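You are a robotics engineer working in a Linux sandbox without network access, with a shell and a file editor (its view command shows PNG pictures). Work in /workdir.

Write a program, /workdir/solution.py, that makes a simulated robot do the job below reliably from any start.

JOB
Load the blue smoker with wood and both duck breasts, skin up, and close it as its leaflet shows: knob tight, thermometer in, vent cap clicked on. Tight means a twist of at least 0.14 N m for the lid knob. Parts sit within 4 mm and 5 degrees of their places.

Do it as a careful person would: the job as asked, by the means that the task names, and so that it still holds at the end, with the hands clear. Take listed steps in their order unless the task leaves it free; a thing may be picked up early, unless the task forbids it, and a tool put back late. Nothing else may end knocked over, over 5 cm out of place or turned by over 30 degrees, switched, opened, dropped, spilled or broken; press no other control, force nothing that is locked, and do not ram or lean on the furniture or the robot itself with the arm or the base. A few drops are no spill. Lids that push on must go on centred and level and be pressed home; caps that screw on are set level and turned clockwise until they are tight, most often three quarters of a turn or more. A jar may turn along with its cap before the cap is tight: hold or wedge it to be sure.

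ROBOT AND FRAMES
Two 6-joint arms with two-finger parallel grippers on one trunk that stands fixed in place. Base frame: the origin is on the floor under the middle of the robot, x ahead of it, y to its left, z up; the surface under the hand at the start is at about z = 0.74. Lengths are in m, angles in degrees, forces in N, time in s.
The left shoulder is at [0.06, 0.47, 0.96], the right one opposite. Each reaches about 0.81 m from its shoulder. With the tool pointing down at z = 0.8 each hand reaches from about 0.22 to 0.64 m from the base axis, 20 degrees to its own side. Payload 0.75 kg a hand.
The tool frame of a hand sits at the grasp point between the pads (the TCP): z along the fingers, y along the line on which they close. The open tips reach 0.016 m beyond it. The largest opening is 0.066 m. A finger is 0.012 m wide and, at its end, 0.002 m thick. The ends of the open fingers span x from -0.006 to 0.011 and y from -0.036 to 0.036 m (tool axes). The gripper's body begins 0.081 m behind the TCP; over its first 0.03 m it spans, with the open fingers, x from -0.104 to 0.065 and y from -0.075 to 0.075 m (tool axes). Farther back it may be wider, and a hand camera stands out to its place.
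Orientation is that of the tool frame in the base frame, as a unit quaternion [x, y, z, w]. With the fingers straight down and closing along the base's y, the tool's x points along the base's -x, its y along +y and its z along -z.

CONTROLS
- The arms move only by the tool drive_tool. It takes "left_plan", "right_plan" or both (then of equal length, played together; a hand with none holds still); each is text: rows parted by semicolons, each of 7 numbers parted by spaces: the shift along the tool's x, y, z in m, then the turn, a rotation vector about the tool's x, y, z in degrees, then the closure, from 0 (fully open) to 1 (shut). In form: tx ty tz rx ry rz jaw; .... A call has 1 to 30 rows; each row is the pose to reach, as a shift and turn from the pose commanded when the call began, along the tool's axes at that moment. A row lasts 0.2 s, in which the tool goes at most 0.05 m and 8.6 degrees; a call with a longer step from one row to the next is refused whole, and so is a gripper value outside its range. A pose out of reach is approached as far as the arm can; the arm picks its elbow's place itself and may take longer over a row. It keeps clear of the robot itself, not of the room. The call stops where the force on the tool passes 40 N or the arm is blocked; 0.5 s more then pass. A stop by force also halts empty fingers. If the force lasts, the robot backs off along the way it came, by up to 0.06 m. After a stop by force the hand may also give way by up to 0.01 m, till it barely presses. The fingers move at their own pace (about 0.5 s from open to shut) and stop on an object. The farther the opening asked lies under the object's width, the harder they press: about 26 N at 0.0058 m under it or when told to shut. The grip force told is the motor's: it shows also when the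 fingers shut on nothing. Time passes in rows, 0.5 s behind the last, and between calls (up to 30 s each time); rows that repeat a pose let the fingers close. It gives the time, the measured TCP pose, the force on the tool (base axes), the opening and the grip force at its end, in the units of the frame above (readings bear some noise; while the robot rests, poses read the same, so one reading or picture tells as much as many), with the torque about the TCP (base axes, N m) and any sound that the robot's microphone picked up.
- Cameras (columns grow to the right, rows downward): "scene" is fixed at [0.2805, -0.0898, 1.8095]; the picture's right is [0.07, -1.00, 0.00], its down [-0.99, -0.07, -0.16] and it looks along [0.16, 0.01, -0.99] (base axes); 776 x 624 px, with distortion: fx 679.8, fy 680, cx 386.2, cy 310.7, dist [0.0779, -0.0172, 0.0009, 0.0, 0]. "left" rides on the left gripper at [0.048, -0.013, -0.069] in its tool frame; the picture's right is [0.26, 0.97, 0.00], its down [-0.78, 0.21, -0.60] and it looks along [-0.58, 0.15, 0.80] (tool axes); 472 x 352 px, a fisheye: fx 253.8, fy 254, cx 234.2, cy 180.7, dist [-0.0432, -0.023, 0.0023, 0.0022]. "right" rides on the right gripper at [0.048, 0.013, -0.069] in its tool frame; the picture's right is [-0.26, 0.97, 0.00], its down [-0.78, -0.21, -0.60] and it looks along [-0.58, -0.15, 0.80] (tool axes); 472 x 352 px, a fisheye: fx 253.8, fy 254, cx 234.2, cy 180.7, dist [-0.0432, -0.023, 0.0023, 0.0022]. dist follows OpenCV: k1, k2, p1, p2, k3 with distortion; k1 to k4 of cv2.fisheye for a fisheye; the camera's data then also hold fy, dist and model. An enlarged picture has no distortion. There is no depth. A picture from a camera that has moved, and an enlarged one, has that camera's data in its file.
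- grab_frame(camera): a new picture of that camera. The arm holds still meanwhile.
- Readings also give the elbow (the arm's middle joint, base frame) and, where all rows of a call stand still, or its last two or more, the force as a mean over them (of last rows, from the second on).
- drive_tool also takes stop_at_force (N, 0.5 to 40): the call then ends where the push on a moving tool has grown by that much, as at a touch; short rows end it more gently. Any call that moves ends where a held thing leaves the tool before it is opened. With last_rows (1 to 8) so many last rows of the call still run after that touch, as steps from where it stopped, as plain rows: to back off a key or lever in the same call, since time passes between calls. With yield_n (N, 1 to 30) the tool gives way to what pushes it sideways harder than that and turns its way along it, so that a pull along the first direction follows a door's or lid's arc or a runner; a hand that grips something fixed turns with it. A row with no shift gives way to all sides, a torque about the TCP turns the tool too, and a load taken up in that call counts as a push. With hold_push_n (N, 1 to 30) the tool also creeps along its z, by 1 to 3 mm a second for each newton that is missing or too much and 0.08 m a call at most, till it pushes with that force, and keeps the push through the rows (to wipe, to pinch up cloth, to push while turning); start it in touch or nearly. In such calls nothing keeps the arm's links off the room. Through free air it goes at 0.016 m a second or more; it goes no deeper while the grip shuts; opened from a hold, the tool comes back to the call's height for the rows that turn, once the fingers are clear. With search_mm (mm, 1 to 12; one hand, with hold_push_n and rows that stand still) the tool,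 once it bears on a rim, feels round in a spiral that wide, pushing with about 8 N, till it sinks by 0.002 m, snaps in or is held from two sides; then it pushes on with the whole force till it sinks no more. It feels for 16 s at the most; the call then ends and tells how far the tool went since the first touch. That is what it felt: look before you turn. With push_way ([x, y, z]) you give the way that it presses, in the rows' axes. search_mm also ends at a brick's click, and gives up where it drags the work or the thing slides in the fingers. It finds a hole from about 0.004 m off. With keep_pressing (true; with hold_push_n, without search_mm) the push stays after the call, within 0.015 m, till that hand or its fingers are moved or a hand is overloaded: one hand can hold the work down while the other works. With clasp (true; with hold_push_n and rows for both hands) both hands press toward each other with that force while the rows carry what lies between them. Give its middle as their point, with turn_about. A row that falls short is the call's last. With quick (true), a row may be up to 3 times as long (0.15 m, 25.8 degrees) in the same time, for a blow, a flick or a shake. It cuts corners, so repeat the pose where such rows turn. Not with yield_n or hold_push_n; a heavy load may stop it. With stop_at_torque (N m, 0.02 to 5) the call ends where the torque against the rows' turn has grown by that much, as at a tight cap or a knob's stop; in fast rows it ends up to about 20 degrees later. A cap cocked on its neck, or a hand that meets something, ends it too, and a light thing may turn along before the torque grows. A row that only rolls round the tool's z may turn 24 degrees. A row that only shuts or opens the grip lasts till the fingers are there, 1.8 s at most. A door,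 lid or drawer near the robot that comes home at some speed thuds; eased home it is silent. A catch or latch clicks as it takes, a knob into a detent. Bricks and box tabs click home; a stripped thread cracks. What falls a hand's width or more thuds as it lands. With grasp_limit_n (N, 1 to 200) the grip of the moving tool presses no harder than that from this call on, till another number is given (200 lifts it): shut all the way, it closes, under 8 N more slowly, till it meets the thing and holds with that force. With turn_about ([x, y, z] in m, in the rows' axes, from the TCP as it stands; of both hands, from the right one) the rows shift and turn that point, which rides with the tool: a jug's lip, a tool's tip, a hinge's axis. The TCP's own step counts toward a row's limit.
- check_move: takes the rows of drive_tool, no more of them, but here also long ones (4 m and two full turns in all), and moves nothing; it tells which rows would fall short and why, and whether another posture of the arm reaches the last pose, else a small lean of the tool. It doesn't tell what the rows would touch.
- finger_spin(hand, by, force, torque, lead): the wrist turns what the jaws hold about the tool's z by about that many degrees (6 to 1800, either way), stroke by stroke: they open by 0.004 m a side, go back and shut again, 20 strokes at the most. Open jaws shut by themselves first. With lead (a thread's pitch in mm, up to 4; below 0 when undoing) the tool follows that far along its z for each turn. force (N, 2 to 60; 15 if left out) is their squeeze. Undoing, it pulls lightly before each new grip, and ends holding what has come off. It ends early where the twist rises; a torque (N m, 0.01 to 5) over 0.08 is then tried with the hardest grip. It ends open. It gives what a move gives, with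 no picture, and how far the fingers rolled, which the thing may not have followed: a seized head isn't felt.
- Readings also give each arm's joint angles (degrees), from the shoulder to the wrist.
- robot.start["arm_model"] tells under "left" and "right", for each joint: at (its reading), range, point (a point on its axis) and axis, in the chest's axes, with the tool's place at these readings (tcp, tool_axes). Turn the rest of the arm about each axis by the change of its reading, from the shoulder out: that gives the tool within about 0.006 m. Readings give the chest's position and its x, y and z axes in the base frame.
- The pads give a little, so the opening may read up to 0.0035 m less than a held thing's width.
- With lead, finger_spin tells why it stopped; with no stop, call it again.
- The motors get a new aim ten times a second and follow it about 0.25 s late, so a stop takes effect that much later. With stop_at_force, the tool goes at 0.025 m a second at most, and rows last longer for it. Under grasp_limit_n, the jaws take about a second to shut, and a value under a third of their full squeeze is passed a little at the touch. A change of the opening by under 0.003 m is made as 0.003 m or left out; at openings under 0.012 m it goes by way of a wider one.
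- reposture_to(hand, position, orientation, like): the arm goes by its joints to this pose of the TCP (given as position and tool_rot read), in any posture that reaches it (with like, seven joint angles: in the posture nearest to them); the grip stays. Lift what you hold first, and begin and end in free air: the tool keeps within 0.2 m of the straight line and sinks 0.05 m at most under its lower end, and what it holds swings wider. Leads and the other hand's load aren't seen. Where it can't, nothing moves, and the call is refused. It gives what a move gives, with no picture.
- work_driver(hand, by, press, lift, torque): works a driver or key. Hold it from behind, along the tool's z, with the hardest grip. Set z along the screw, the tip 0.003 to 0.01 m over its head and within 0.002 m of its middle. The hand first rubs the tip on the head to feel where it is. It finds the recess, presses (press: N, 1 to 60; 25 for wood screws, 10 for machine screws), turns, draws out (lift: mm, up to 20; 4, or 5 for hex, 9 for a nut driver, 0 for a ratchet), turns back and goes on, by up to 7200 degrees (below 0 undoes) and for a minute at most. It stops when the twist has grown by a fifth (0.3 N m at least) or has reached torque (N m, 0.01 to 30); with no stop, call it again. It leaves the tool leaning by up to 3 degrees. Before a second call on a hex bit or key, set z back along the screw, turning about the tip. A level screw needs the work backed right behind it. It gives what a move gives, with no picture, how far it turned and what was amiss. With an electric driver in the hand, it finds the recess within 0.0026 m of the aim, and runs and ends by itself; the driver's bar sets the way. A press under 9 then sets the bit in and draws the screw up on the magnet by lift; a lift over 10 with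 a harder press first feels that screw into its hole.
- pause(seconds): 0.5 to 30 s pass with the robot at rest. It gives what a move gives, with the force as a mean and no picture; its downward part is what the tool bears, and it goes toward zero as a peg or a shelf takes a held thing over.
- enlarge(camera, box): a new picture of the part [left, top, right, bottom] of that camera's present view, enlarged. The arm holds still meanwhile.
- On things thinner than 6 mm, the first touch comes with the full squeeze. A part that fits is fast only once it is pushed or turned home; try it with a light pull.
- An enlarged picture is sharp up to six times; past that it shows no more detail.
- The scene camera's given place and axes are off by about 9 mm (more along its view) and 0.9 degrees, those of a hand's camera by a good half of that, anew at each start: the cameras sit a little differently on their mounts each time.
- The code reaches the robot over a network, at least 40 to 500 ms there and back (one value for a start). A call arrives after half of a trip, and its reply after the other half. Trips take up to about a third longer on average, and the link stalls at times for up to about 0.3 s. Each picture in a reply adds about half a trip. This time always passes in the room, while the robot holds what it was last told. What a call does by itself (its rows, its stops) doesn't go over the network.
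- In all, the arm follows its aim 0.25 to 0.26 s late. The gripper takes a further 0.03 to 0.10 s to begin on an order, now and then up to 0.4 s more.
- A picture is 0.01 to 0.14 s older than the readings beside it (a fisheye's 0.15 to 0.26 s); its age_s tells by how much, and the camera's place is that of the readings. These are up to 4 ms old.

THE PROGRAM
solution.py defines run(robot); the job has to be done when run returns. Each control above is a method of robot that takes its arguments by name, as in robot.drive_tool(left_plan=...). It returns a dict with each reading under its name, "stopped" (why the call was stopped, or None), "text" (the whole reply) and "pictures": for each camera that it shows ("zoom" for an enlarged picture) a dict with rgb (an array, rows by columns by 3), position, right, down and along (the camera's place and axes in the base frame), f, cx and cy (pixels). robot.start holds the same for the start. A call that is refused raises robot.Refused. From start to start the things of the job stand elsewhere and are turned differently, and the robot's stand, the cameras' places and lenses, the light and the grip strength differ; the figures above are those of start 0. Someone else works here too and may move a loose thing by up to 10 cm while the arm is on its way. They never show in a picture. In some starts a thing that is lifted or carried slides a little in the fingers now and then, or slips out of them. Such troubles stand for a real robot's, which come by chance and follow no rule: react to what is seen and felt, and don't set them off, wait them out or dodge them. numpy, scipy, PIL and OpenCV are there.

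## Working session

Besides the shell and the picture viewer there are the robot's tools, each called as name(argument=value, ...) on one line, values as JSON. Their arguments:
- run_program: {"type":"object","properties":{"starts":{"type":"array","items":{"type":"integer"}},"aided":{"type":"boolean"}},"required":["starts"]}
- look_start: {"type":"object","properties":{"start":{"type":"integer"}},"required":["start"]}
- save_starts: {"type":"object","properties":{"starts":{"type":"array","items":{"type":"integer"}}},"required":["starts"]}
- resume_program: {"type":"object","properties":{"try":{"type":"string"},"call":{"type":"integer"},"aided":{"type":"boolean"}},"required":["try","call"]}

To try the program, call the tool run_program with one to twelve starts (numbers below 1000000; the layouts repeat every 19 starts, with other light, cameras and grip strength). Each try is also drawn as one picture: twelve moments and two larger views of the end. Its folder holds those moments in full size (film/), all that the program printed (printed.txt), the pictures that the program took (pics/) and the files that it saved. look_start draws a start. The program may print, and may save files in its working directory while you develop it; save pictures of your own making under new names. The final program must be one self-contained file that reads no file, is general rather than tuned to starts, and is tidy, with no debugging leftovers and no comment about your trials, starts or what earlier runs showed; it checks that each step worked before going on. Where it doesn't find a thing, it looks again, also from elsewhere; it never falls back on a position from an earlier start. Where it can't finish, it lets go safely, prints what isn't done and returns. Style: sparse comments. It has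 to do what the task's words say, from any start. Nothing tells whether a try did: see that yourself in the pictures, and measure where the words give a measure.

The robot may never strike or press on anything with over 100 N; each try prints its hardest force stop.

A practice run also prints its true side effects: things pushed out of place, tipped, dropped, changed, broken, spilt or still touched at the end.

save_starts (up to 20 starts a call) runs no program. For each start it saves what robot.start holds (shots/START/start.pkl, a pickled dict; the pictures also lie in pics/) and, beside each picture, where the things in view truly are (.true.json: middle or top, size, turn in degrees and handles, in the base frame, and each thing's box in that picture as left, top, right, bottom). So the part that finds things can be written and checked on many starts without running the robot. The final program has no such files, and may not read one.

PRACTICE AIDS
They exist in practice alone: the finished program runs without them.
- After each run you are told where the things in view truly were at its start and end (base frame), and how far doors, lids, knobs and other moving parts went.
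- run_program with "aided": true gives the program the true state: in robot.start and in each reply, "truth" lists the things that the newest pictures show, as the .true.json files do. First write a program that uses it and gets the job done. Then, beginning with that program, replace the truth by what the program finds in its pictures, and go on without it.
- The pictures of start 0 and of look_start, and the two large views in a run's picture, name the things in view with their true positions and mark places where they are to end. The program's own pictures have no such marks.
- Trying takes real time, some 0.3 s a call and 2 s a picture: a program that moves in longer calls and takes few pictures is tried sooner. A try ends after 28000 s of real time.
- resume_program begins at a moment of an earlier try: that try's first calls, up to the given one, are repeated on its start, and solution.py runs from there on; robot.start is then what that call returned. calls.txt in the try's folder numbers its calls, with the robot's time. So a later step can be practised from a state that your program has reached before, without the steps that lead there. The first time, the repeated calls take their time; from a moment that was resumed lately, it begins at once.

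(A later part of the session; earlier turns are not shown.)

```bash
cd /workdir; cat src/e_arm.py src/f_world.py
```

```text
# ---------------------------------------------------------------- arm control

# Reading minus command of each joint once it has moved up, or down, its range.
LAG = np.array([[-0.14, 0.12], [0.41, 3.35], [-0.1, 0.8], [-0.15, 0.15], [-0.22, 0.34], [-0.33, 0.28]])
GIVE = np.array([0.23, 0.24, 0.24, 0.5, 0.5, 0.5])  # degrees per N m
LIMITS = np.array([[-165, -95, 24, -165, 8, -172], [165, 65, 172, 165, 123, 172]])
DRIFT = [1, 1, 1, 0.25, 0.25, 0.25]
OPEN = 66


class Stopped(Trouble):
    """A move ended early."""


class Arm:
    """One arm, with its friction and with the errors of its readings as parts of the belief."""

    def __init__(self, robot, belief, name):
        self.robot, self.belief, self.name = robot, belief, name
        self.side = side = 1 if name == "left" else -1
        self.signs = np.array([-side, 1, 1, -side, 1, -side])
        self.blocks = [(name, part) for part in ("zero", "flex", "tool", "drift")]
        belief.put(self.blocks[0], np.zeros(6), [1.2, 1.5, 1.5, 3, 2.5, 2.5])
        belief.put(self.blocks[1], np.zeros(6), [0.8] * 6)
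        belief.put(self.blocks[2], np.eye(4), [2, 2, 3, 0.4, 0.4, 0.4])
        belief.put(self.blocks[3], np.zeros(6), DRIFT)
        self.mount = name, "mount"
        axes = np.c_[[0.256 * side, 0.9667, 0], [-0.7756, 0.2054 * side, -0.5969], [-0.577, 0.1528 * side, 0.8023]]
        belief.put(self.mount, pose([47.8, -12.6 * side, -70], turn(turn_of(axes))), [4, 4, 4, 0.35, 0.35, 0.35])
        self.q, self.held, self.jaw, self.parked, self.synced = None, None, 0.0, False, False
        self.way, self.extra, self.load = np.zeros(6, int), np.zeros((6, 2)), np.zeros(3)
        self.read(robot.start)
        self.aim = self.q - self.lag(self.q)

    def read(self, reply):
        name = self.name
        T = pose(np.array(reply[name + "_position"]) * 1000, Rotation.from_quat(reply[name + "_tool_rot"]).as_matrix())
        q = np.delete(reply[name + "_joint angles"], 2) * self.signs
        J = jacobian(self.side, q)
        q = q + np.linalg.solve(J.T @ J + 1.3 * np.eye(6), J.T @ between(fk(self.side, q), T))
        if self.q is not None:
            self.belief.fade(self.blocks[3], np.exp(-norm((q - self.q) * [1, 1, 1, 0.6, 0.6, 0.4]) / 40), DRIFT)
        self.q, self.reply, self.width = q, reply, reply[name + "_gripper_width"] * 1000

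    def place(self, q=None):
        """Where the tool truly is at these readings."""
        zero, flex, tool, drift = (self.belief[block] for block in self.blocks)
        q = self.q if q is None else q
        return nudge(fk(self.side, q + zero + flex * joint_loads(self.side, q)) @ tool, drift)

    def camera(self):
        return self.place() @ self.belief[self.mount]

    def joints_for(self, T):
        zero, flex, tool, drift = (self.belief[block] for block in self.blocks)
        q = ik(self.side, nudge(T, -drift) @ inv(tool))
        if q is not None:
            q = q - zero - flex * joint_loads(self.side, q - zero)
            if ((q > LIMITS[0]) & (q < LIMITS[1])).all():
                return q
        return None

    def lag(self, q, way=None):
        way, scale = self.way if way is None else way, np.ones(6)
        scale[1:3] = np.maximum(0.2, joint_loads(self.side, q)[1:3])
        torque = np.degrees(self.load @ jacobian(self.side, q)[:3]) / 1000
        return LAG[range(6), way] * scale + self.extra[range(6), way] + GIVE * torque

    def path(self, A, B, step=25):
        """Readings along a straight, eased move, turning whichever way the wrist allows."""
        yaw = yaw_of(B[:3, :3] @ A[:3, :3].T)
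        rest, shift = turn_of(rz(-yaw) @ B[:3, :3] @ A[:3, :3].T), B[:3, 3] - A[:3, 3]
        for angle in (yaw, yaw - np.copysign(360, yaw)):
            count = int(1.5 * max(norm(shift), 3.5 * abs(angle), 3.5 * norm(rest)) / step) + 2
            t = np.linspace(0, 1, count + 1)
            path = [self.joints_for(pose(A[:3, 3] + s * shift, rz(s * angle) @ turn(s * rest) @ A[:3, :3]))
                    for s in t * t * (3 - 2 * t)]
            if all(q is not None for q in path) and abs(np.diff(path, axis=0)).max() < 25:
                return path[1:]
        return None

    def play(self, aims, **options):
        """Sends commanded joint angles as rows."""
        for first in range(0, len(aims), 30):
            origin, part = inv(fk(self.side, self.aim)), aims[first:first + 30]
            steps = [origin @ fk(self.side, q) for q in part]
            rows = "; ".join(" ".join(f"{v:.6f}" for v in (*D[:3, 3] / 1000, *turn_of(D), self.jaw)) for D in steps)
            self.read(self.robot.drive_tool(**{self.name + "_plan": rows}, **options))
            self.aim, self.parked = part[-1], False
            trace("play", self.name, len(part), "dev", self.q - self.aim, "F", np.array(self.reply[self.name + "_contact_force"]), "w", round(self.width, 1), options, brief(self.reply))  # DEV
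            if self.reply["stopped"] or "out of reach" in self.reply["text"]:
                self.lose_aim()
                raise Stopped(f"the {self.name} arm stopped: {self.reply['stopped'] or 'out of reach'}")

    def lose_aim(self):
        self.aim, self.synced = self.q - [0, 1.8, 0.3, 0, 0, 0], False

    def relax(self):
        """Takes the strain off the arm, so that it stays put when it lets go."""
        self.load, self.extra = np.zeros(3), np.zeros((6, 2))
        self.play(list(np.linspace(self.aim, self.q - (self.lag(self.q, 0) + self.lag(self.q, 1)) / 2, 4)[1:]))

    def follow(self, path, learn=True, **options):
        """Moves the readings along a path, commanding each joint ahead by its friction."""
        last, aims, asked = self.q, [self.aim], np.zeros(6, bool)
        for k, q in enumerate(path):
            way = self.way
            moves = abs((path[min(2, len(path) - 1)] if k < 2 else q) - last) > 0.04
            self.way = np.where(moves, (path[min(2, len(path) - 1)] if k < 2 else q) < last, way)
            stages = [self.q, q] if k == 0 and (way != self.way).any() else [q]
            last, asked = np.where(moves & (k > 1), q, last), asked | moves
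            for stage in stages:
                aim = np.where(asked, stage - self.lag(stage), aims[-1])
                step = between(fk(self.side, aims[-1]), fk(self.side, aim))
                aims += list(np.linspace(aims[-1], aim, int(max(norm(step[:3]) / 45, norm(step[3:]) / 8)) + 2)[1:])
        before = self.q  # DEV
        self.play(aims[1:] + aims[-1:], **options)
        pickle.dump((self.side, before, np.array(path), np.array(aims), self.q, self.way.copy(), asked, learn, self.held and self.held.sort), open("moves.pkl", "ab"))  # DEV
        if learn:
            self.extra[range(6), self.way] += np.clip(self.q - path[-1], -1.5, 1.5) * asked
        trace("  miss", between(self.place(path[-1]), self.place()), "q", self.q - path[-1], "way", self.way)  # DEV

    def go(self, T, step=25, **options):
        path = self.path(self.place(), T, step)
        if path is None:
            raise Trouble(f"the {self.name} arm cannot reach {T[:3, 3].round()}")
        self.follow(path, **options)

    def joints_to_shift(self, point, miss, spared=()):
        """The change of the joints that shifts a point of the tool, sparing the shoulder and elbow, which stick."""
        weight, cost = np.array([1, 1, 0.5, 0.8, 0.8, 0.8]), np.array([0.5, 0.5, 1.0, 0.2, 0.2, 0.2])
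        J, cost[list(spared)] = jacobian(self.side, self.q), 1e3
        J[:3] += np.radians(np.cross(J[3:].T, self.place()[:3, :3] @ point).T)
        J = J * weight[:, None]
        for _ in range(3):
            change = np.linalg.solve(J.T @ J + np.diag(cost ** 2), J.T @ (miss * weight))
            cost[abs(change) < [0.04, 0.12, 0.45, 0, 0, 0]] = 1e3
        return change

    def creep(self, T, point=TIP, stir=0.0, **options):
        """A short move of a point of the tool, which may circle on its way; returns how far it stays off."""
        miss = between(self.place() @ pose(point), T @ pose(point))
        count = 28 if stir else int(norm(miss[:3]) / 3) + 1
        t = np.linspace(0, 1, count + 1)[1:, None]
        path = self.q + t * self.joints_to_shift(point, miss)
        if stir:
            circle = [self.joints_to_shift(point, stir * axis, (1, 2)) for axis in np.eye(6)[:2]]
            path += np.minimum(1, 8 * np.minimum(t, 1 - t)) * np.c_[np.cos(20 * t), np.sin(20 * t)] @ circle
        self.follow(list(path), **options)
        return between(self.place() @ pose(point), T @ pose(point))

    def press(self, force, **options):
        """Pushes straight down for a while."""
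        rows = "; ".join([f"0 0 0 0 0 0 {self.jaw}"] * 12)
        self.read(self.robot.drive_tool(**{self.name + "_plan": rows}, hold_push_n=force,
                                        push_way=list(-self.place()[2, :3]), **options))
        trace("press", self.name, force, options, "at", self.place()[:3, 3], "F", np.array(self.reply[self.name + "_contact_force"]), brief(self.reply))  # DEV
        self.lose_aim()

    def settle(self, T, tolerance=0.5, point=TIP):
        miss = between(self.place() @ pose(point), T @ pose(point))
        for _ in range(3):
            if norm(miss[:2]) < tolerance and abs(miss[2]) < 1 + tolerance and norm(miss[3:]) < 1.3:
                break
            miss = self.creep(T, point)

    def jump(self, T):
        """Goes through free air by the joints, which also sets the command anew."""
        q = self.joints_for(T)
        if q is None:
            raise Trouble(f"the {self.name} arm cannot reach {T[:3, 3].round()}")
        self.way, self.extra = (q < self.q) * 1, np.zeros((6, 2))
        aim = q - self.lag(q)
        goal = fk(self.side, aim)
        self.read(self.robot.reposture_to(hand=self.name, position=list(goal[:3, 3] / 1000),
                                          orientation=list(Rotation.from_matrix(goal[:3, :3]).as_quat()),
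                                          like=list(np.insert(aim * self.signs, 2, 0))))
        self.aim, self.parked, self.synced = aim, False, True
        trace("jump", self.name, T[:3, 3], "q", q, "miss", self.q - q, brief(self.reply))  # DEV
        if self.reply["stopped"]:
            self.lose_aim()
            raise Stopped(f"the {self.name} arm stopped: {self.reply['stopped']}")

    def open(self, width=OPEN):
        self.jaw = 1 - min(width, OPEN) / OPEN
        self.play([self.aim] * 3, grasp_limit_n=200)

    def shut(self, force):
        self.jaw = 1.0
        self.play([self.aim] * 5, grasp_limit_n=force)


# ---------------------------------------------------------------- the things and how they are seen

MISTAKES = {"block": [flat(0, 0, 90, 0)], "grid": [flat(0, -12, 0, 0), flat(0, 12, 0, 0)]}


class Thing:
    """A thing whose pose is kept relative to what bears it: the table, another thing or an arm."""

    def __init__(self, belief, name):
        self.belief, self.name, self.sort = belief, name, name.split()[0]
        self.kind, self.parent, self.found, self.done = KINDS[self.sort], None, False, False
        belief.put(name, flat(400, 0, 0), [100] * 6)

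    @property
    def blocks(self):
        return [self.name] + (self.parent.blocks if self.parent else [])

    def place(self):
        return self.parent.place() @ self.belief[self.name] if self.parent else self.belief[self.name]

    def known(self):
        return self.found and (not isinstance(self.parent, Thing) or self.parent.known())

    def rides(self, other):
        return self is other or self.parent is other or (isinstance(self.parent, Thing) and self.parent.rides(other))

    def attach(self, parent, relative, sd):
        self.parent, self.found = parent, True
        self.belief.put(self.name, relative, sd)

    def rest(self, parent, z, shift, spin):
        """Takes the thing to stand level at a height in its new parent's frame."""
        T = inv(parent.place()) @ self.place() if parent else self.place()
        self.attach(parent, flat(*T[:2, 3], yaw_of(T), z), [shift, shift, 0.3, 0.2, 0.2, spin])


class World:
    def __init__(self, robot):
        self.robot, self.belief = robot, Belief()
        self.things = {name: Thing(self.belief, name) for name in (
            "lid", "pan", "stand", "thermometer", "cap", "guard", "grid", "board", "duck 1", "duck 2", "knob",
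            "block 1", "block 2", "block 3")}
        self.belief.put("scene", np.eye(4), [8, 8, 12, 0.7, 0.7, 0.7])
        self.arms = [Arm(robot, self.belief, name) for name in ("left", "right")]
        self.overview = Shot(robot.start["pictures"]["scene"])
        self.scene_mount = self.overview.T

    def known(self):
        return [thing for thing in self.things.values() if thing.known()]

    def scene_camera(self):
        error = self.belief["scene"]
        return pose(self.scene_mount[:3, 3] + error[:3, 3], error[:3, :3] @ self.scene_mount[:3, :3])

    def fit(self, shot, camera, blocks, subject, edges_at, size, slack=1.0, wanted=0.4):
        """Fits a subject's edges to a picture and takes the result in if enough of them match."""
        shot.T = start = camera()
        T, H = self.belief.slope(lambda: start @ inv(camera()) @ subject.place(), blocks + subject.blocks)
        ray = np.r_[T[:3, 3] - start[:3, 3], 0, 0, 0] * 0.3 / size
        spread = H @ self.belief.cov @ H.T + slack ** 2 * (np.diag([0.25] * 3 + [20 / size] * 3) ** 2 + np.outer(ray, ray))
        rounds = 4 if np.trace(spread[:3, :3]) > 30 or np.trace(spread[3:, 3:]) > 12 else 2
        step, information, share, count = fit_edges(shot, edges_at, T, spread, rounds)
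        good = share > wanted and count > 20
        trace("  fit", subject.name, "ok" if good else "BAD", round(share, 2), count, step, "sd", np.sqrt(np.diag(spread))) if count or subject.name == self.focus else 0  # DEV
        if good:
            self.belief.absorb(H, spread, step, information)
            shot.T = camera()
        return share if good or (wanted > 1 and count > 12) else 0

    def around(self, thing):
        return [(other.kind, other.place()) for other in self.known()
                if other is not thing and norm((other.place() - thing.place())[:3, 3]) < 330]

    def fit_thing(self, shot, camera, blocks, thing, wanted=0.4):
        eye, others = camera()[:3, 3], self.around(thing)
        return self.fit(shot, camera, blocks, thing, lambda T: visible_edges(thing.kind, T, eye, others),
                        thing.kind.size[:2].max(), 3 if thing.sort == "duck" else 1, wanted)

    def locate(self, shot, camera, blocks, thing, wanted=0.4, doubts=(0, 4)):
        """Fits a thing as well as can be, trying with more doubt and from the poses it is easily mistaken for."""
        belief, loose = self.belief, isinstance(thing.parent, Arm)
        before = best = belief.save()
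        most = 0
        for doubt in doubts:
            for mistake in [np.eye(4)] + MISTAKES.get(thing.sort, []) * (thing.parent is None):
                belief.restore(before)
                belief.value[thing.name] = belief[thing.name] @ mistake
                belief.blur(thing.name, doubt * np.array([1, 0.3, 1, 1, 1.5, 0.7] if loose else [1, 1, 0, 0, 0, 1]))
                if doubt and len(blocks) > 1:
                    belief.blur(blocks[3], np.multiply(DRIFT, 2))
                share = self.fit_thing(shot, camera, blocks, thing, wanted)
                if share > most + (0.08 if doubt and most else 0.02):
                    most, best = share, belief.save()
            if most > 0.72:
                break
        belief.restore(best)
        shot.T = camera()
        return most

    def align(self, shot, camera, blocks, things):
        """Fits several things as one, which finds a camera's pose from far off."""
        anchor, eye, parts = things[0], camera()[:3, 3], []
        for thing in things:
            into = inv(anchor.place()) @ thing.place()
            rows = visible_edges(thing.kind, thing.place(), eye, self.around(thing))
            parts.append(np.c_[apply(into, rows[:, :3]), rows[:, 3:6] @ into[:3, :3].T, rows[:, 6:9] @ into[:3, :3].T,
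                               rows[:, 9:]][::2])
        return self.fit(shot, camera, blocks, anchor, lambda T: np.vstack(parts), 300, 6, 0.3)

    def in_view(self, shot, thing):
        """The share of a thing's edges that a picture can show."""
        T, eye = thing.place(), shot.T[:3, 3]
        points = apply(T, visible_edges(thing.kind, T, eye, self.around(thing))[:, :3])
        seen = sample(shot.free, np.r_[shot.project(points), [[0, 0]]][None], cv2.INTER_NEAREST).sum()
        return seen / max(1, len(visible_edges(thing.kind, T, eye, [])))

    def look(self, arm, *things):
        """Looks with a hand's camera at what it holds, at these things and at landmarks; returns the shares matched."""
        shot = Shot(self.robot.grab_frame(camera=arm.name)["pictures"][arm.name])
        blocks, shares = arm.blocks + [arm.mount], {}
        trace("look", arm.name, "#%d" % mark(shot), "at", arm.place()[:3, 3], "q", arm.q); self.focus = things[0].name if things else None  # DEV
        if not arm.held:
            self.fit(shot, arm.camera, blocks, arm, lambda T: finger_edges(arm.width), 200, 0.5, 0.6)
        shot.T = arm.camera()
        for finger in finger_solids(arm.width):
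            shot.hide(arm.place(), finger, 1.2)
        if arm.held:
            shares[arm.held] = self.locate(shot, arm.camera, blocks, arm.held, 0.3)
            for solid in arm.held.kind.solids:
                shot.hide(arm.held.place(), solid, 2)
        marks = [thing for thing in self.known() if not thing.rides(arm) and self.in_view(shot, thing) > 0.3]
        marks.sort(key=lambda thing: norm(thing.place()[:3, 3] - shot.T[:3, 3]) / thing.kind.size[:2].max() ** 0.5)
        _, H = self.belief.slope(arm.camera, blocks)
        if marks and np.trace((H @ self.belief.cov @ H.T)[3:, 3:]) > 3:
            self.align(shot, arm.camera, blocks, marks)
        for thing in [thing for thing in marks if thing not in things and thing.sort != "duck"][:3]:
            self.fit_thing(shot, arm.camera, blocks, thing, 0.55)
        for thing in things:
            shares[thing] = self.locate(shot, arm.camera, blocks, thing)
        keep(shot)  # DEV
        self.shot = shot
        return shares

    def hide_arms(self, shot):
        for arm in self.arms:
            _, points, _ = chain(arm.side, arm.q)
            for solid in hand_body(round(arm.width)).solids:
                shot.hide(arm.place(), solid, 10)
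            for a, b in ((points[1], points[2]), (points[2], points[3])):
                shot.hide(np.eye(4), Solid(np.vstack([end + slab(40, 40, -40, 40).corners for end in (a, b)])), 10)

    def zoom(self, points, margin):
        """An enlarged scene picture around some points."""
        self.overview.T = self.scene_camera()
        pixels = self.overview.project(points)
        low, high = pixels.min(0) - margin * 0.65, pixels.max(0) + margin * 0.65
        grow = np.maximum(0, 110 - (high - low)) / 2
        low, high = np.clip([low - grow, high + grow], 0, self.overview.size)
        if (high - low).min() < 20:
            return None
        shot = Shot(self.robot.enlarge(camera="scene", box=[int(v) for v in (*low, *high)])["pictures"]["zoom"])
        shot.T = self.scene_camera()
        self.hide_arms(shot)
        trace("zoom", "#%d" % mark(shot)); self.focus = None  # DEV
        return shot

    def look_from_above(self, *things):
        shot = self.zoom(np.vstack([apply(thing.place(), thing.kind.wire) for thing in things]), 25)
        shares = {thing: self.fit_thing(shot, self.scene_camera, ["scene"], thing, 0.5) if shot else 0 for thing in things}
        keep(shot)  # DEV
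        return shares

    def layout(self, *without):
        """The bodies around, with their poses, but for some things and what they bear."""
        return [(PLATFORM, np.eye(4))] + [(thing.kind, thing.place()) for thing in self.known()
                                          if not any(thing.rides(other) for other in without)]


def clearance(body, T, layout, far=30):
    return min([far] + [body.gap(T, other, U, far) for other, U in layout])
```

```bash
cd /workdir; cat src/g_survey.py src/h_plan.py
```

```text
# ---------------------------------------------------------------- finding the things

# Mean and spread of a colour, as tones less those of the table, and what any other colour counts.
COLOURS = {"wood": ((0, 0, 0), (0.4, 0.12, 0.045), 0.05), "blue": ((-0.17, 0.65, 0.05), (0.4, 0.25, 0.12), 0.02),
           "steel": ((0.2, 0.25, 0.01), (0.3, 0.1, 0.06), 0.05), "black": ((-0.25, 0.25, 0), (0.25, 0.12, 0.06), 0.05),
           "rubber": ((-0.95, 0.28, 0), (0.3, 0.15, 0.08), 0.05), "red": ((0, -0.35, -0.35), (0.3, 0.22, 0.15), 0.05),
           "skin": ((0.19, 0.06, 0.03), (0.3, 0.11, 0.05), 0.1), "cherry": ((0.17, 0, 0.01), (0.11, 0.1, 0.05), 0.35)}


def patch(x, y, z, a, b):
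    return np.array([[x + i * a, y + k * b, z] for i in (-1, 0, 1) for k in (-1, 0, 1)])


AROUND = "wood", np.array([34 * rz(a)[:, 0] for a in range(0, 360, 30)])
PATCHES = {
    "pan": [("blue", patch(0, 0, 60, 52, 87))],
    "lid": [("blue", patch(0, 0, 40, 55, 45)), ("rubber", patch(0, GROMMET, 46, 2, 2))],
    "guard": [("steel", patch(0, 0, 27, 42, 78))], "grid": [("wood", patch(0, 0, 2, 45, 78))],
    "block": [("cherry", patch(0, 0, 17, 8, 7)), AROUND], "duck": [("skin", patch(0, 0, 24, 30, 8))],
    "knob": [("black", patch(0, 0, 28, 8, 8)), AROUND], "cap": [("red", patch(0, 0, 17, 4, 4))],
    "thermometer": [("steel", patch(0, 0, 53, 7, 7))], "stand": [("wood", patch(6, 0, 40, 1, 16))],
    "board": [("steel", np.vstack([patch(0, 0, 8, 6, 24), patch(0, 0, 8, 134, 27)]))],
}
SYMMETRY = {"knob": 1, "cap": 1, "thermometer": 1, "lid": 360, "stand": 360}
ON_STAND = {"thermometer": flat(-18, 0, 0, 6), "cap": flat(22, 0, 0, 40)}
ORIGIN, CELLS, PITCH = np.array([50, -720]), (400, 680), 2


class TopView:
    """A picture redrawn from above on a level plane."""

    def __init__(self, shot, z):
        self.eye, self.z = shot.T[:3, 3], z
        x, y = np.indices(CELLS) * PITCH + ORIGIN[:, None, None]
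        pixels = shot.project(np.dstack([x, y, np.full(CELLS, z)]))
        self.free = sample(shot.free, pixels, cv2.INTER_NEAREST) > 0
        self.tones = sample(shot.tones, pixels)
        table = self.free & (abs(x - 375) < 145) & (abs(y + 100) < 330) & (self.tones[..., 1] < -0.12)
        self.tones -= np.median(self.tones[table], 0) if table.any() else 0

    def likeness(self, colour):
        mean, spread, least = COLOURS[colour]
        tones = self.tones - mean
        if colour == "cherry":
            tones[..., 0] -= cv2.resize(median_filter(self.tones[::4, ::4, 0], 9), CELLS[::-1])
        return (least + (1 - least) * np.exp(-0.5 * ((tones / spread) ** 2).sum(2)) * self.free).astype("f4")

    def edge_maps(self):
        """The strength of edges for eight directions of their normal."""
        gx, gy = np.gradient(self.tones, axis=(0, 1))
        sizes = [norm(gx * np.cos(a) + gy * np.sin(a), axis=2) for a in np.arange(8) * np.pi / 8]
        sizes = [np.maximum(0, sizes[k] - 0.7 * sizes[(k + 4) % 8]) for k in range(8)]
        return [np.where(self.free, cv2.GaussianBlur(cv2.dilate(size / (size + 0.03), np.ones((2, 2))), (0, 0), 0.8),
                         0.2).astype("f4") for size in sizes]

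    def cells(self, points):
        points = self.eye + (points - self.eye) * (self.z - self.eye[2]) / (points[:, 2:] - self.eye[2])
        return (points[:, :2] - ORIGIN) / PITCH


def search(shot, sort, z, patches):
    """The poses at which a picture looks most like a thing standing at height z, with their scores."""
    kind, found = KINDS[sort], []
    view = TopView(shot, z + 0.6 * kind.size[2])
    edges, colours = view.edge_maps(), [view.likeness(colour) for colour, _ in patches]
    half = int(np.clip((view.eye[2] - z) / 16, 20, 60))
    yaws = np.arange(0, SYMMETRY.get(sort, 180), np.clip(800 // kind.size[:2].max(), 4, 10))

    def mean_at(maps, cells, weights):
        total = np.zeros((2 * half, 2 * half), "f4")
        for image, (i, k), weight in zip(maps, np.rint(cells).astype(int) - half, weights):
            if 0 <= i <= CELLS[0] - 2 * half and 0 <= k <= CELLS[1] - 2 * half:
                total += weight * image[i:i + 2 * half, k:k + 2 * half]
        return total / (np.sum(weights) + 1e-9)

    for x, y in itertools.product(np.arange(190, 700, 2 * half * PITCH), np.arange(-560, 500, 2 * half * PITCH)):
        middle = np.array([x, y]) + half * PITCH
        for yaw in yaws:
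            T = flat(*middle, yaw, z)
            score = 1.0
            for image, (_, points) in zip(colours, patches):
                score = score * mean_at([image] * len(points), view.cells(apply(T, points)), [1] * len(points))
            if score.max() < 0.15:
                continue
            rows = visible_edges(kind, T, view.eye, [])
            points = apply(T, rows[:, :3])
            cells = view.cells(points)
            tangent = view.cells(points + rows[:, 3:6] @ T[:3, :3].T) - cells
            bins = (np.rint(np.arctan2(tangent[:, 1], tangent[:, 0]) * 8 / np.pi).astype(int) + 4) % 8
            score = np.sqrt(score) * mean_at([edges[k] for k in bins], cells, rows[:, 12])
            for _ in range(4):
                i, k = np.unravel_index(score.argmax(), score.shape)
                found.append((score[i, k], flat(x + i * PITCH, y + k * PITCH, yaw, z)))
                score[max(0, i - 8):i + 9, max(0, k - 8):k + 9] = 0
    best = []
    for score, T in sorted(found, key=lambda item: -item[0])[:600]:
        if T[0, 3] < 720 and all(norm((T - U)[:2, 3]) > 0.6 * kind.size[:2].min() for _, U in best):
            best.append((score, T))
    return best[:6]


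class Survey(World):
    """Keeps track of what stands where on the table."""

    left_end = -np.inf

    def rise(self, arm, z=905):
        for _ in range(3):
            try:
                if arm.place()[2, 3] < z - 8:
                    arm.go(at_height(arm.place(), z), 20)
                return
            except Stopped:
                if arm.held:
                    raise

    def park_arms(self):
        for arm in self.arms:
            if not arm.parked:
                self.rise(arm)
                arm.jump(pose([50, arm.side * 200, 1030], rz(-arm.side * 90) @ DOWN))
                arm.parked = True

    def suppose(self, thing, T, camera, blocks):
        """Puts a thing where a camera seems to show it, level and as unsure as that camera's pose."""
        board, relative, z = self.things["board"], inv(camera()) @ T, TABLE
        if thing.sort == "duck" and board.known() and board.kind.gap_to(apply(inv(board.place()), [T[:3, 3]]), 9) < 9:
            z += board.kind.size[2]

        def seen():
            eye, there = camera()[:3, 3], camera() @ relative
            x, y, _ = eye + (there[:3, 3] - eye) * (z - eye[2]) / (there[2, 3] - eye[2])
            return flat(x, y, yaw_of(there), z)

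        shift = 3 + thing.kind.size.max() / 40
        thing.parent = None
        self.belief.derive(thing.name, seen, blocks, [shift, shift, 0.3, 0.1, 0.1, 2 + 250 / thing.kind.size.max()])

    def find_in(self, thing, shot, camera, blocks):
        """Searches a picture for a thing and checks the likely places, on enlarged pictures if it is the scene's."""
        shot.T, free = camera(), shot.free.copy()
        for other in self.known():
            for solid in other.kind.solids * ((thing.sort, other.sort) != ("duck", "board")):
                shot.hide(other.place(), solid, 0)
        patches = PATCHES[thing.sort] + [(colour, apply(T, points)) for name, T in ON_STAND.items()
                                         if self.things[name].parent is thing for colour, points in PATCHES[name]]
        places = search(shot, thing.sort, TABLE + 8 * (thing.sort == "duck"), patches)
        shot.free = free
        trace("FIND", thing.name, [(round(float(s), 2), T[:2, 3]) for s, T in places[:4]])  # DEV
        for score, T in places[:4]:
            if score < (0.15 if thing.sort == "stand" else 0.3):
                break
            if SYMMETRY.get(thing.sort, 180) == 180:
                T = flat(*T[:2, 3], wrap(yaw_of(T) + 90, 180) - 90, T[2, 3])
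            close = shot if shot.fisheye else self.zoom(apply(T, thing.kind.wire), 30)
            self.suppose(thing, T, camera, blocks)
            thing.found = close is not None and self.locate(close, camera, blocks, thing, 0.45, doubts=(0,)) > 0
            keep(close)  # DEV
            if thing.found:
                return True
        return False

    def scan(self, thing, last):
        """Searches for a thing with the hands' cameras, beginning near where it last was."""
        views = [np.array([x, y]) for x in (300, 470) for y in (-400, -200, 0, 200, 380)]
        for x, y in sorted(views, key=lambda view: norm(view + [60, 0] - last)):
            arm = self.arms[0 if y > 0 else 1]
            T = pose([x, y, 980], ry(8) @ DOWN)
            if arm.joints_for(T) is not None:
                if not arm.parked and not self.arms[arm.side > 0].parked:
                    self.park_arms()
                arm.jump(T)
                arm.open()
                self.look(arm)
                found = self.find_in(thing, self.shot, arm.camera, arm.blocks + [arm.mount])
                self.park_arms()
                if found:
                    return True
        return False

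    def survey(self):
        """Checks the things on the table against a new scene picture and finds those that have gone."""
        self.park_arms()
        shot = self.overview = Shot(self.robot.grab_frame(camera="scene")["pictures"]["scene"])
        shot.T = self.scene_camera()
        self.hide_arms(shot)
        trace("SURVEY #%d" % mark(shot)); self.focus = None  # DEV
        for thing in self.known():
            if not thing.parent and self.in_view(shot, thing) > 0.5:
                thing.found = (self.fit_thing(shot, self.scene_camera, ["scene"], thing, 2) > 0.55
                               or self.look_from_above(thing)[thing] > 0)
        missing = [(thing, thing.place()[:2, 3]) for thing in self.things.values() if not thing.found]
        missing = [(thing, last) for thing, last in missing if not self.find_in(thing, shot, self.scene_camera, ["scene"])]
        for thing, last in missing:
            if not self.scan(thing, last):
                raise Trouble(f"the {thing.sort} is nowhere to be seen")
        shot.T = self.scene_camera()
        keep(shot)  # DEV
        self.map_table(shot)

    def map_table(self, shot):
        """Notes the table's area that is in view and well away from things that are no part of the job."""
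        view = TopView(shot, TABLE)
        for thing in self.known():
            shot.hide(thing.place(), Solid(thing.kind.wire), 12)
        unlike = (view.likeness("wood") < 0.15) & ((view.tones[..., 0] > 0.05) | (view.tones[..., 2] < -0.1))
        foreign = cv2.medianBlur((unlike & TopView(shot, TABLE).free).astype("u1"), 5)
        foreign[:(240 - ORIGIN[0]) // PITCH] = 0
        self.bare = view.free & (cv2.distanceTransform(1 - foreign, cv2.DIST_L2, 3) * PITCH > 50)
        self.left_end = max(self.left_end, *(apply(thing.place(), thing.kind.wire)[:, 1].max() for thing in self.known()))

    def is_bare(self, points):
        i, k = np.clip((points[:, :2] - ORIGIN) // PITCH, 0, np.subtract(CELLS, 1)).astype(int).T
        return self.bare[i, k].all() and points[:, 1].max() < self.left_end - 35


# ---------------------------------------------------------------- grasps and places

class Hold:
    """The tool's pose on a thing, with the fingertips' lowest corner at a point."""

    def __init__(self, point, yaw, lean, tilt, width, room):
        R = rz(yaw) @ rx(tilt) @ ry(-lean) @ DOWN
        self.point = np.add(point, 4.8 * abs(np.sin(np.radians(lean))) * EZ)
        self.T = pose(self.point - R @ TIP, R)
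        self.width, self.opening, self.release = width, min(OPEN, width + 2 * room), min(OPEN, width + 7)
        self.cost = (lean / 20) ** 2 + (tilt / 4) ** 2 + (room < 7)
        self.note = yaw, lean, tilt, room  # DEV


def holds(point, widths, lean, tilts=(0,), rooms=(8, 4.5)):
    """Holds for each direction of the closing line in widths, leaning by up to lean."""
    return [Hold(point, yaw, a, tilt, width, room) for yaw, width in widths.items()
            for a in range(-(lean // 10) * 5, lean + 1, 5) for tilt in tilts for room in rooms]


def all_round(width):
    return {yaw: width for yaw in range(0, 360, 15)}


SIDEWAYS = (0, -3, 3, -6, 6)
HOLDS = {
    "block": holds((0, 0, 3.5), {-3: 26.5, 87: 30.3, 177: 26.5, 267: 30.3}, 30),
    "duck": holds((0, 0, 4), {0: 50, 180: 50}, 40, SIDEWAYS),
    "guard": holds((0, 0, 28.5), {90: 12, 270: 12}, 45, SIDEWAYS, (10,)),
    "grid": holds((0, 0, 10), {0: 3, 180: 3}, 45, SIDEWAYS, (10,)),
    "lid": holds((0, 0, 42), all_round(6), 35, rooms=(10,)),
    "knob": holds((0, 0, 13), all_round(36), 0),
    "cap": holds((0, 0, 5), all_round(24), 0),
    "thermometer": holds((0, 0, 41), all_round(36), 0),
    "stand": holds((0, 0, 18), {0: 44, 180: 44}, 30),
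}
for _hold in HOLDS["knob"]:
    _hold.T[:2, 3] = 0
LONG_WALLS = [hold for x in (-66.5, 66.5) for hold in holds((x, 0, 49.5), {90: 3, 270: 3}, 45, SIDEWAYS, (8,))]
SHORT_WALLS = [hold for y in (-101.5, 101.5) for hold in holds((0, y, 42), {0: 3, 180: 3}, 30, SIDEWAYS, (7,))]
BAR_ENDS = [hold for y in (-43, 43) for hold in holds((0, y, 28.5), {90: 12, 270: 12}, 45, SIDEWAYS, (10,))]


def strain(arm, T):
    """What a tool pose costs for being near the end of the arm's reach."""
    q = ik(arm.side, T)
    if q is None or q[2] < 41 or q[4] < 14 or q[4] > 115 or abs(q[5]) > 162:
        return np.inf
    return (max(0, 65 - q[2]) / 12) ** 2 + (max(0, abs(q[5]) - 140) / 15) ** 2 + (max(0, 30 - q[4]) / 10) ** 2


def crowding(T, width, kind, place, layout):
    """What a tool pose costs for being near the thing it takes and those around."""
    hand = hand_body(round(width))
    gap = clearance(hand, T, layout, 8)
    return np.inf if gap < 2 or hand.gap(T, kind, place, 2) < 1 else (8 - gap) ** 2 / 10


def plan_move(arms, sort, start, goals, before, after, limit=40.0):
    """The cheapest (cost, arm, hold, goal) that takes a thing from start to one of the goals, or None."""
    kind, options, best, picks = KINDS[sort], [], None, {}
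    for arm, hold in itertools.product(arms, HOLDS[sort]):
        cost = hold.cost + (strain(arm, start @ hold.T) if start is not None else 0)
        if cost < limit:
            options += [(cost + strain(arm, goal @ hold.T), arm, hold, goal) for goal in goals]
    for cost, arm, hold, goal in sorted(options, key=lambda option: option[0]):
        if cost >= limit:
            break
        if start is not None:
            if hold not in picks:
                picks[hold] = crowding(start @ hold.T, hold.opening, kind, start, before)
            cost += picks[hold]
        if cost < limit:
            cost += crowding(goal @ hold.T, hold.release, kind, goal, after)
        if cost < limit - 0.2 and (start is None or arm.path(raised(start @ hold.T, 70), raised(goal @ hold.T, 70), 60)):
            best, limit = (cost, arm, hold, goal), cost - 0.3
    return best


def plan_drag(arms, thing, choices, goal, layout):
    """The (arm, hold, pose) that slides a thing farthest toward a goal with the least strain, or None."""
    start, options, best, limit = thing.place(), [], None, np.inf
    way = between(start, goal)
    for arm, hold in itertools.product(arms, choices):
        worst = 0
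        for share in np.linspace(0, 1, 13):
            worst = max(worst, strain(arm, nudge(start, share * way) @ hold.T))
            if worst == np.inf:
                break
            pushing = (start[:3, :3] @ hold.point)[:2] @ way[:2] < 0
            if share * norm(way[:2]) > 15 or share == 1:
                options.append((hold.cost / 2 + worst + 3 * worst ** 2 + 2 * pushing + 25 * (1 - share), arm, hold, nudge(start, share * way)))
    for cost, arm, hold, end in sorted(options, key=lambda option: option[0]):
        for T in (start, end):
            if cost < limit:
                cost += crowding(T @ hold.T, hold.opening, thing.kind, T, layout)
        if cost < limit:
            best, limit = (arm, hold, end), cost
    return best
```

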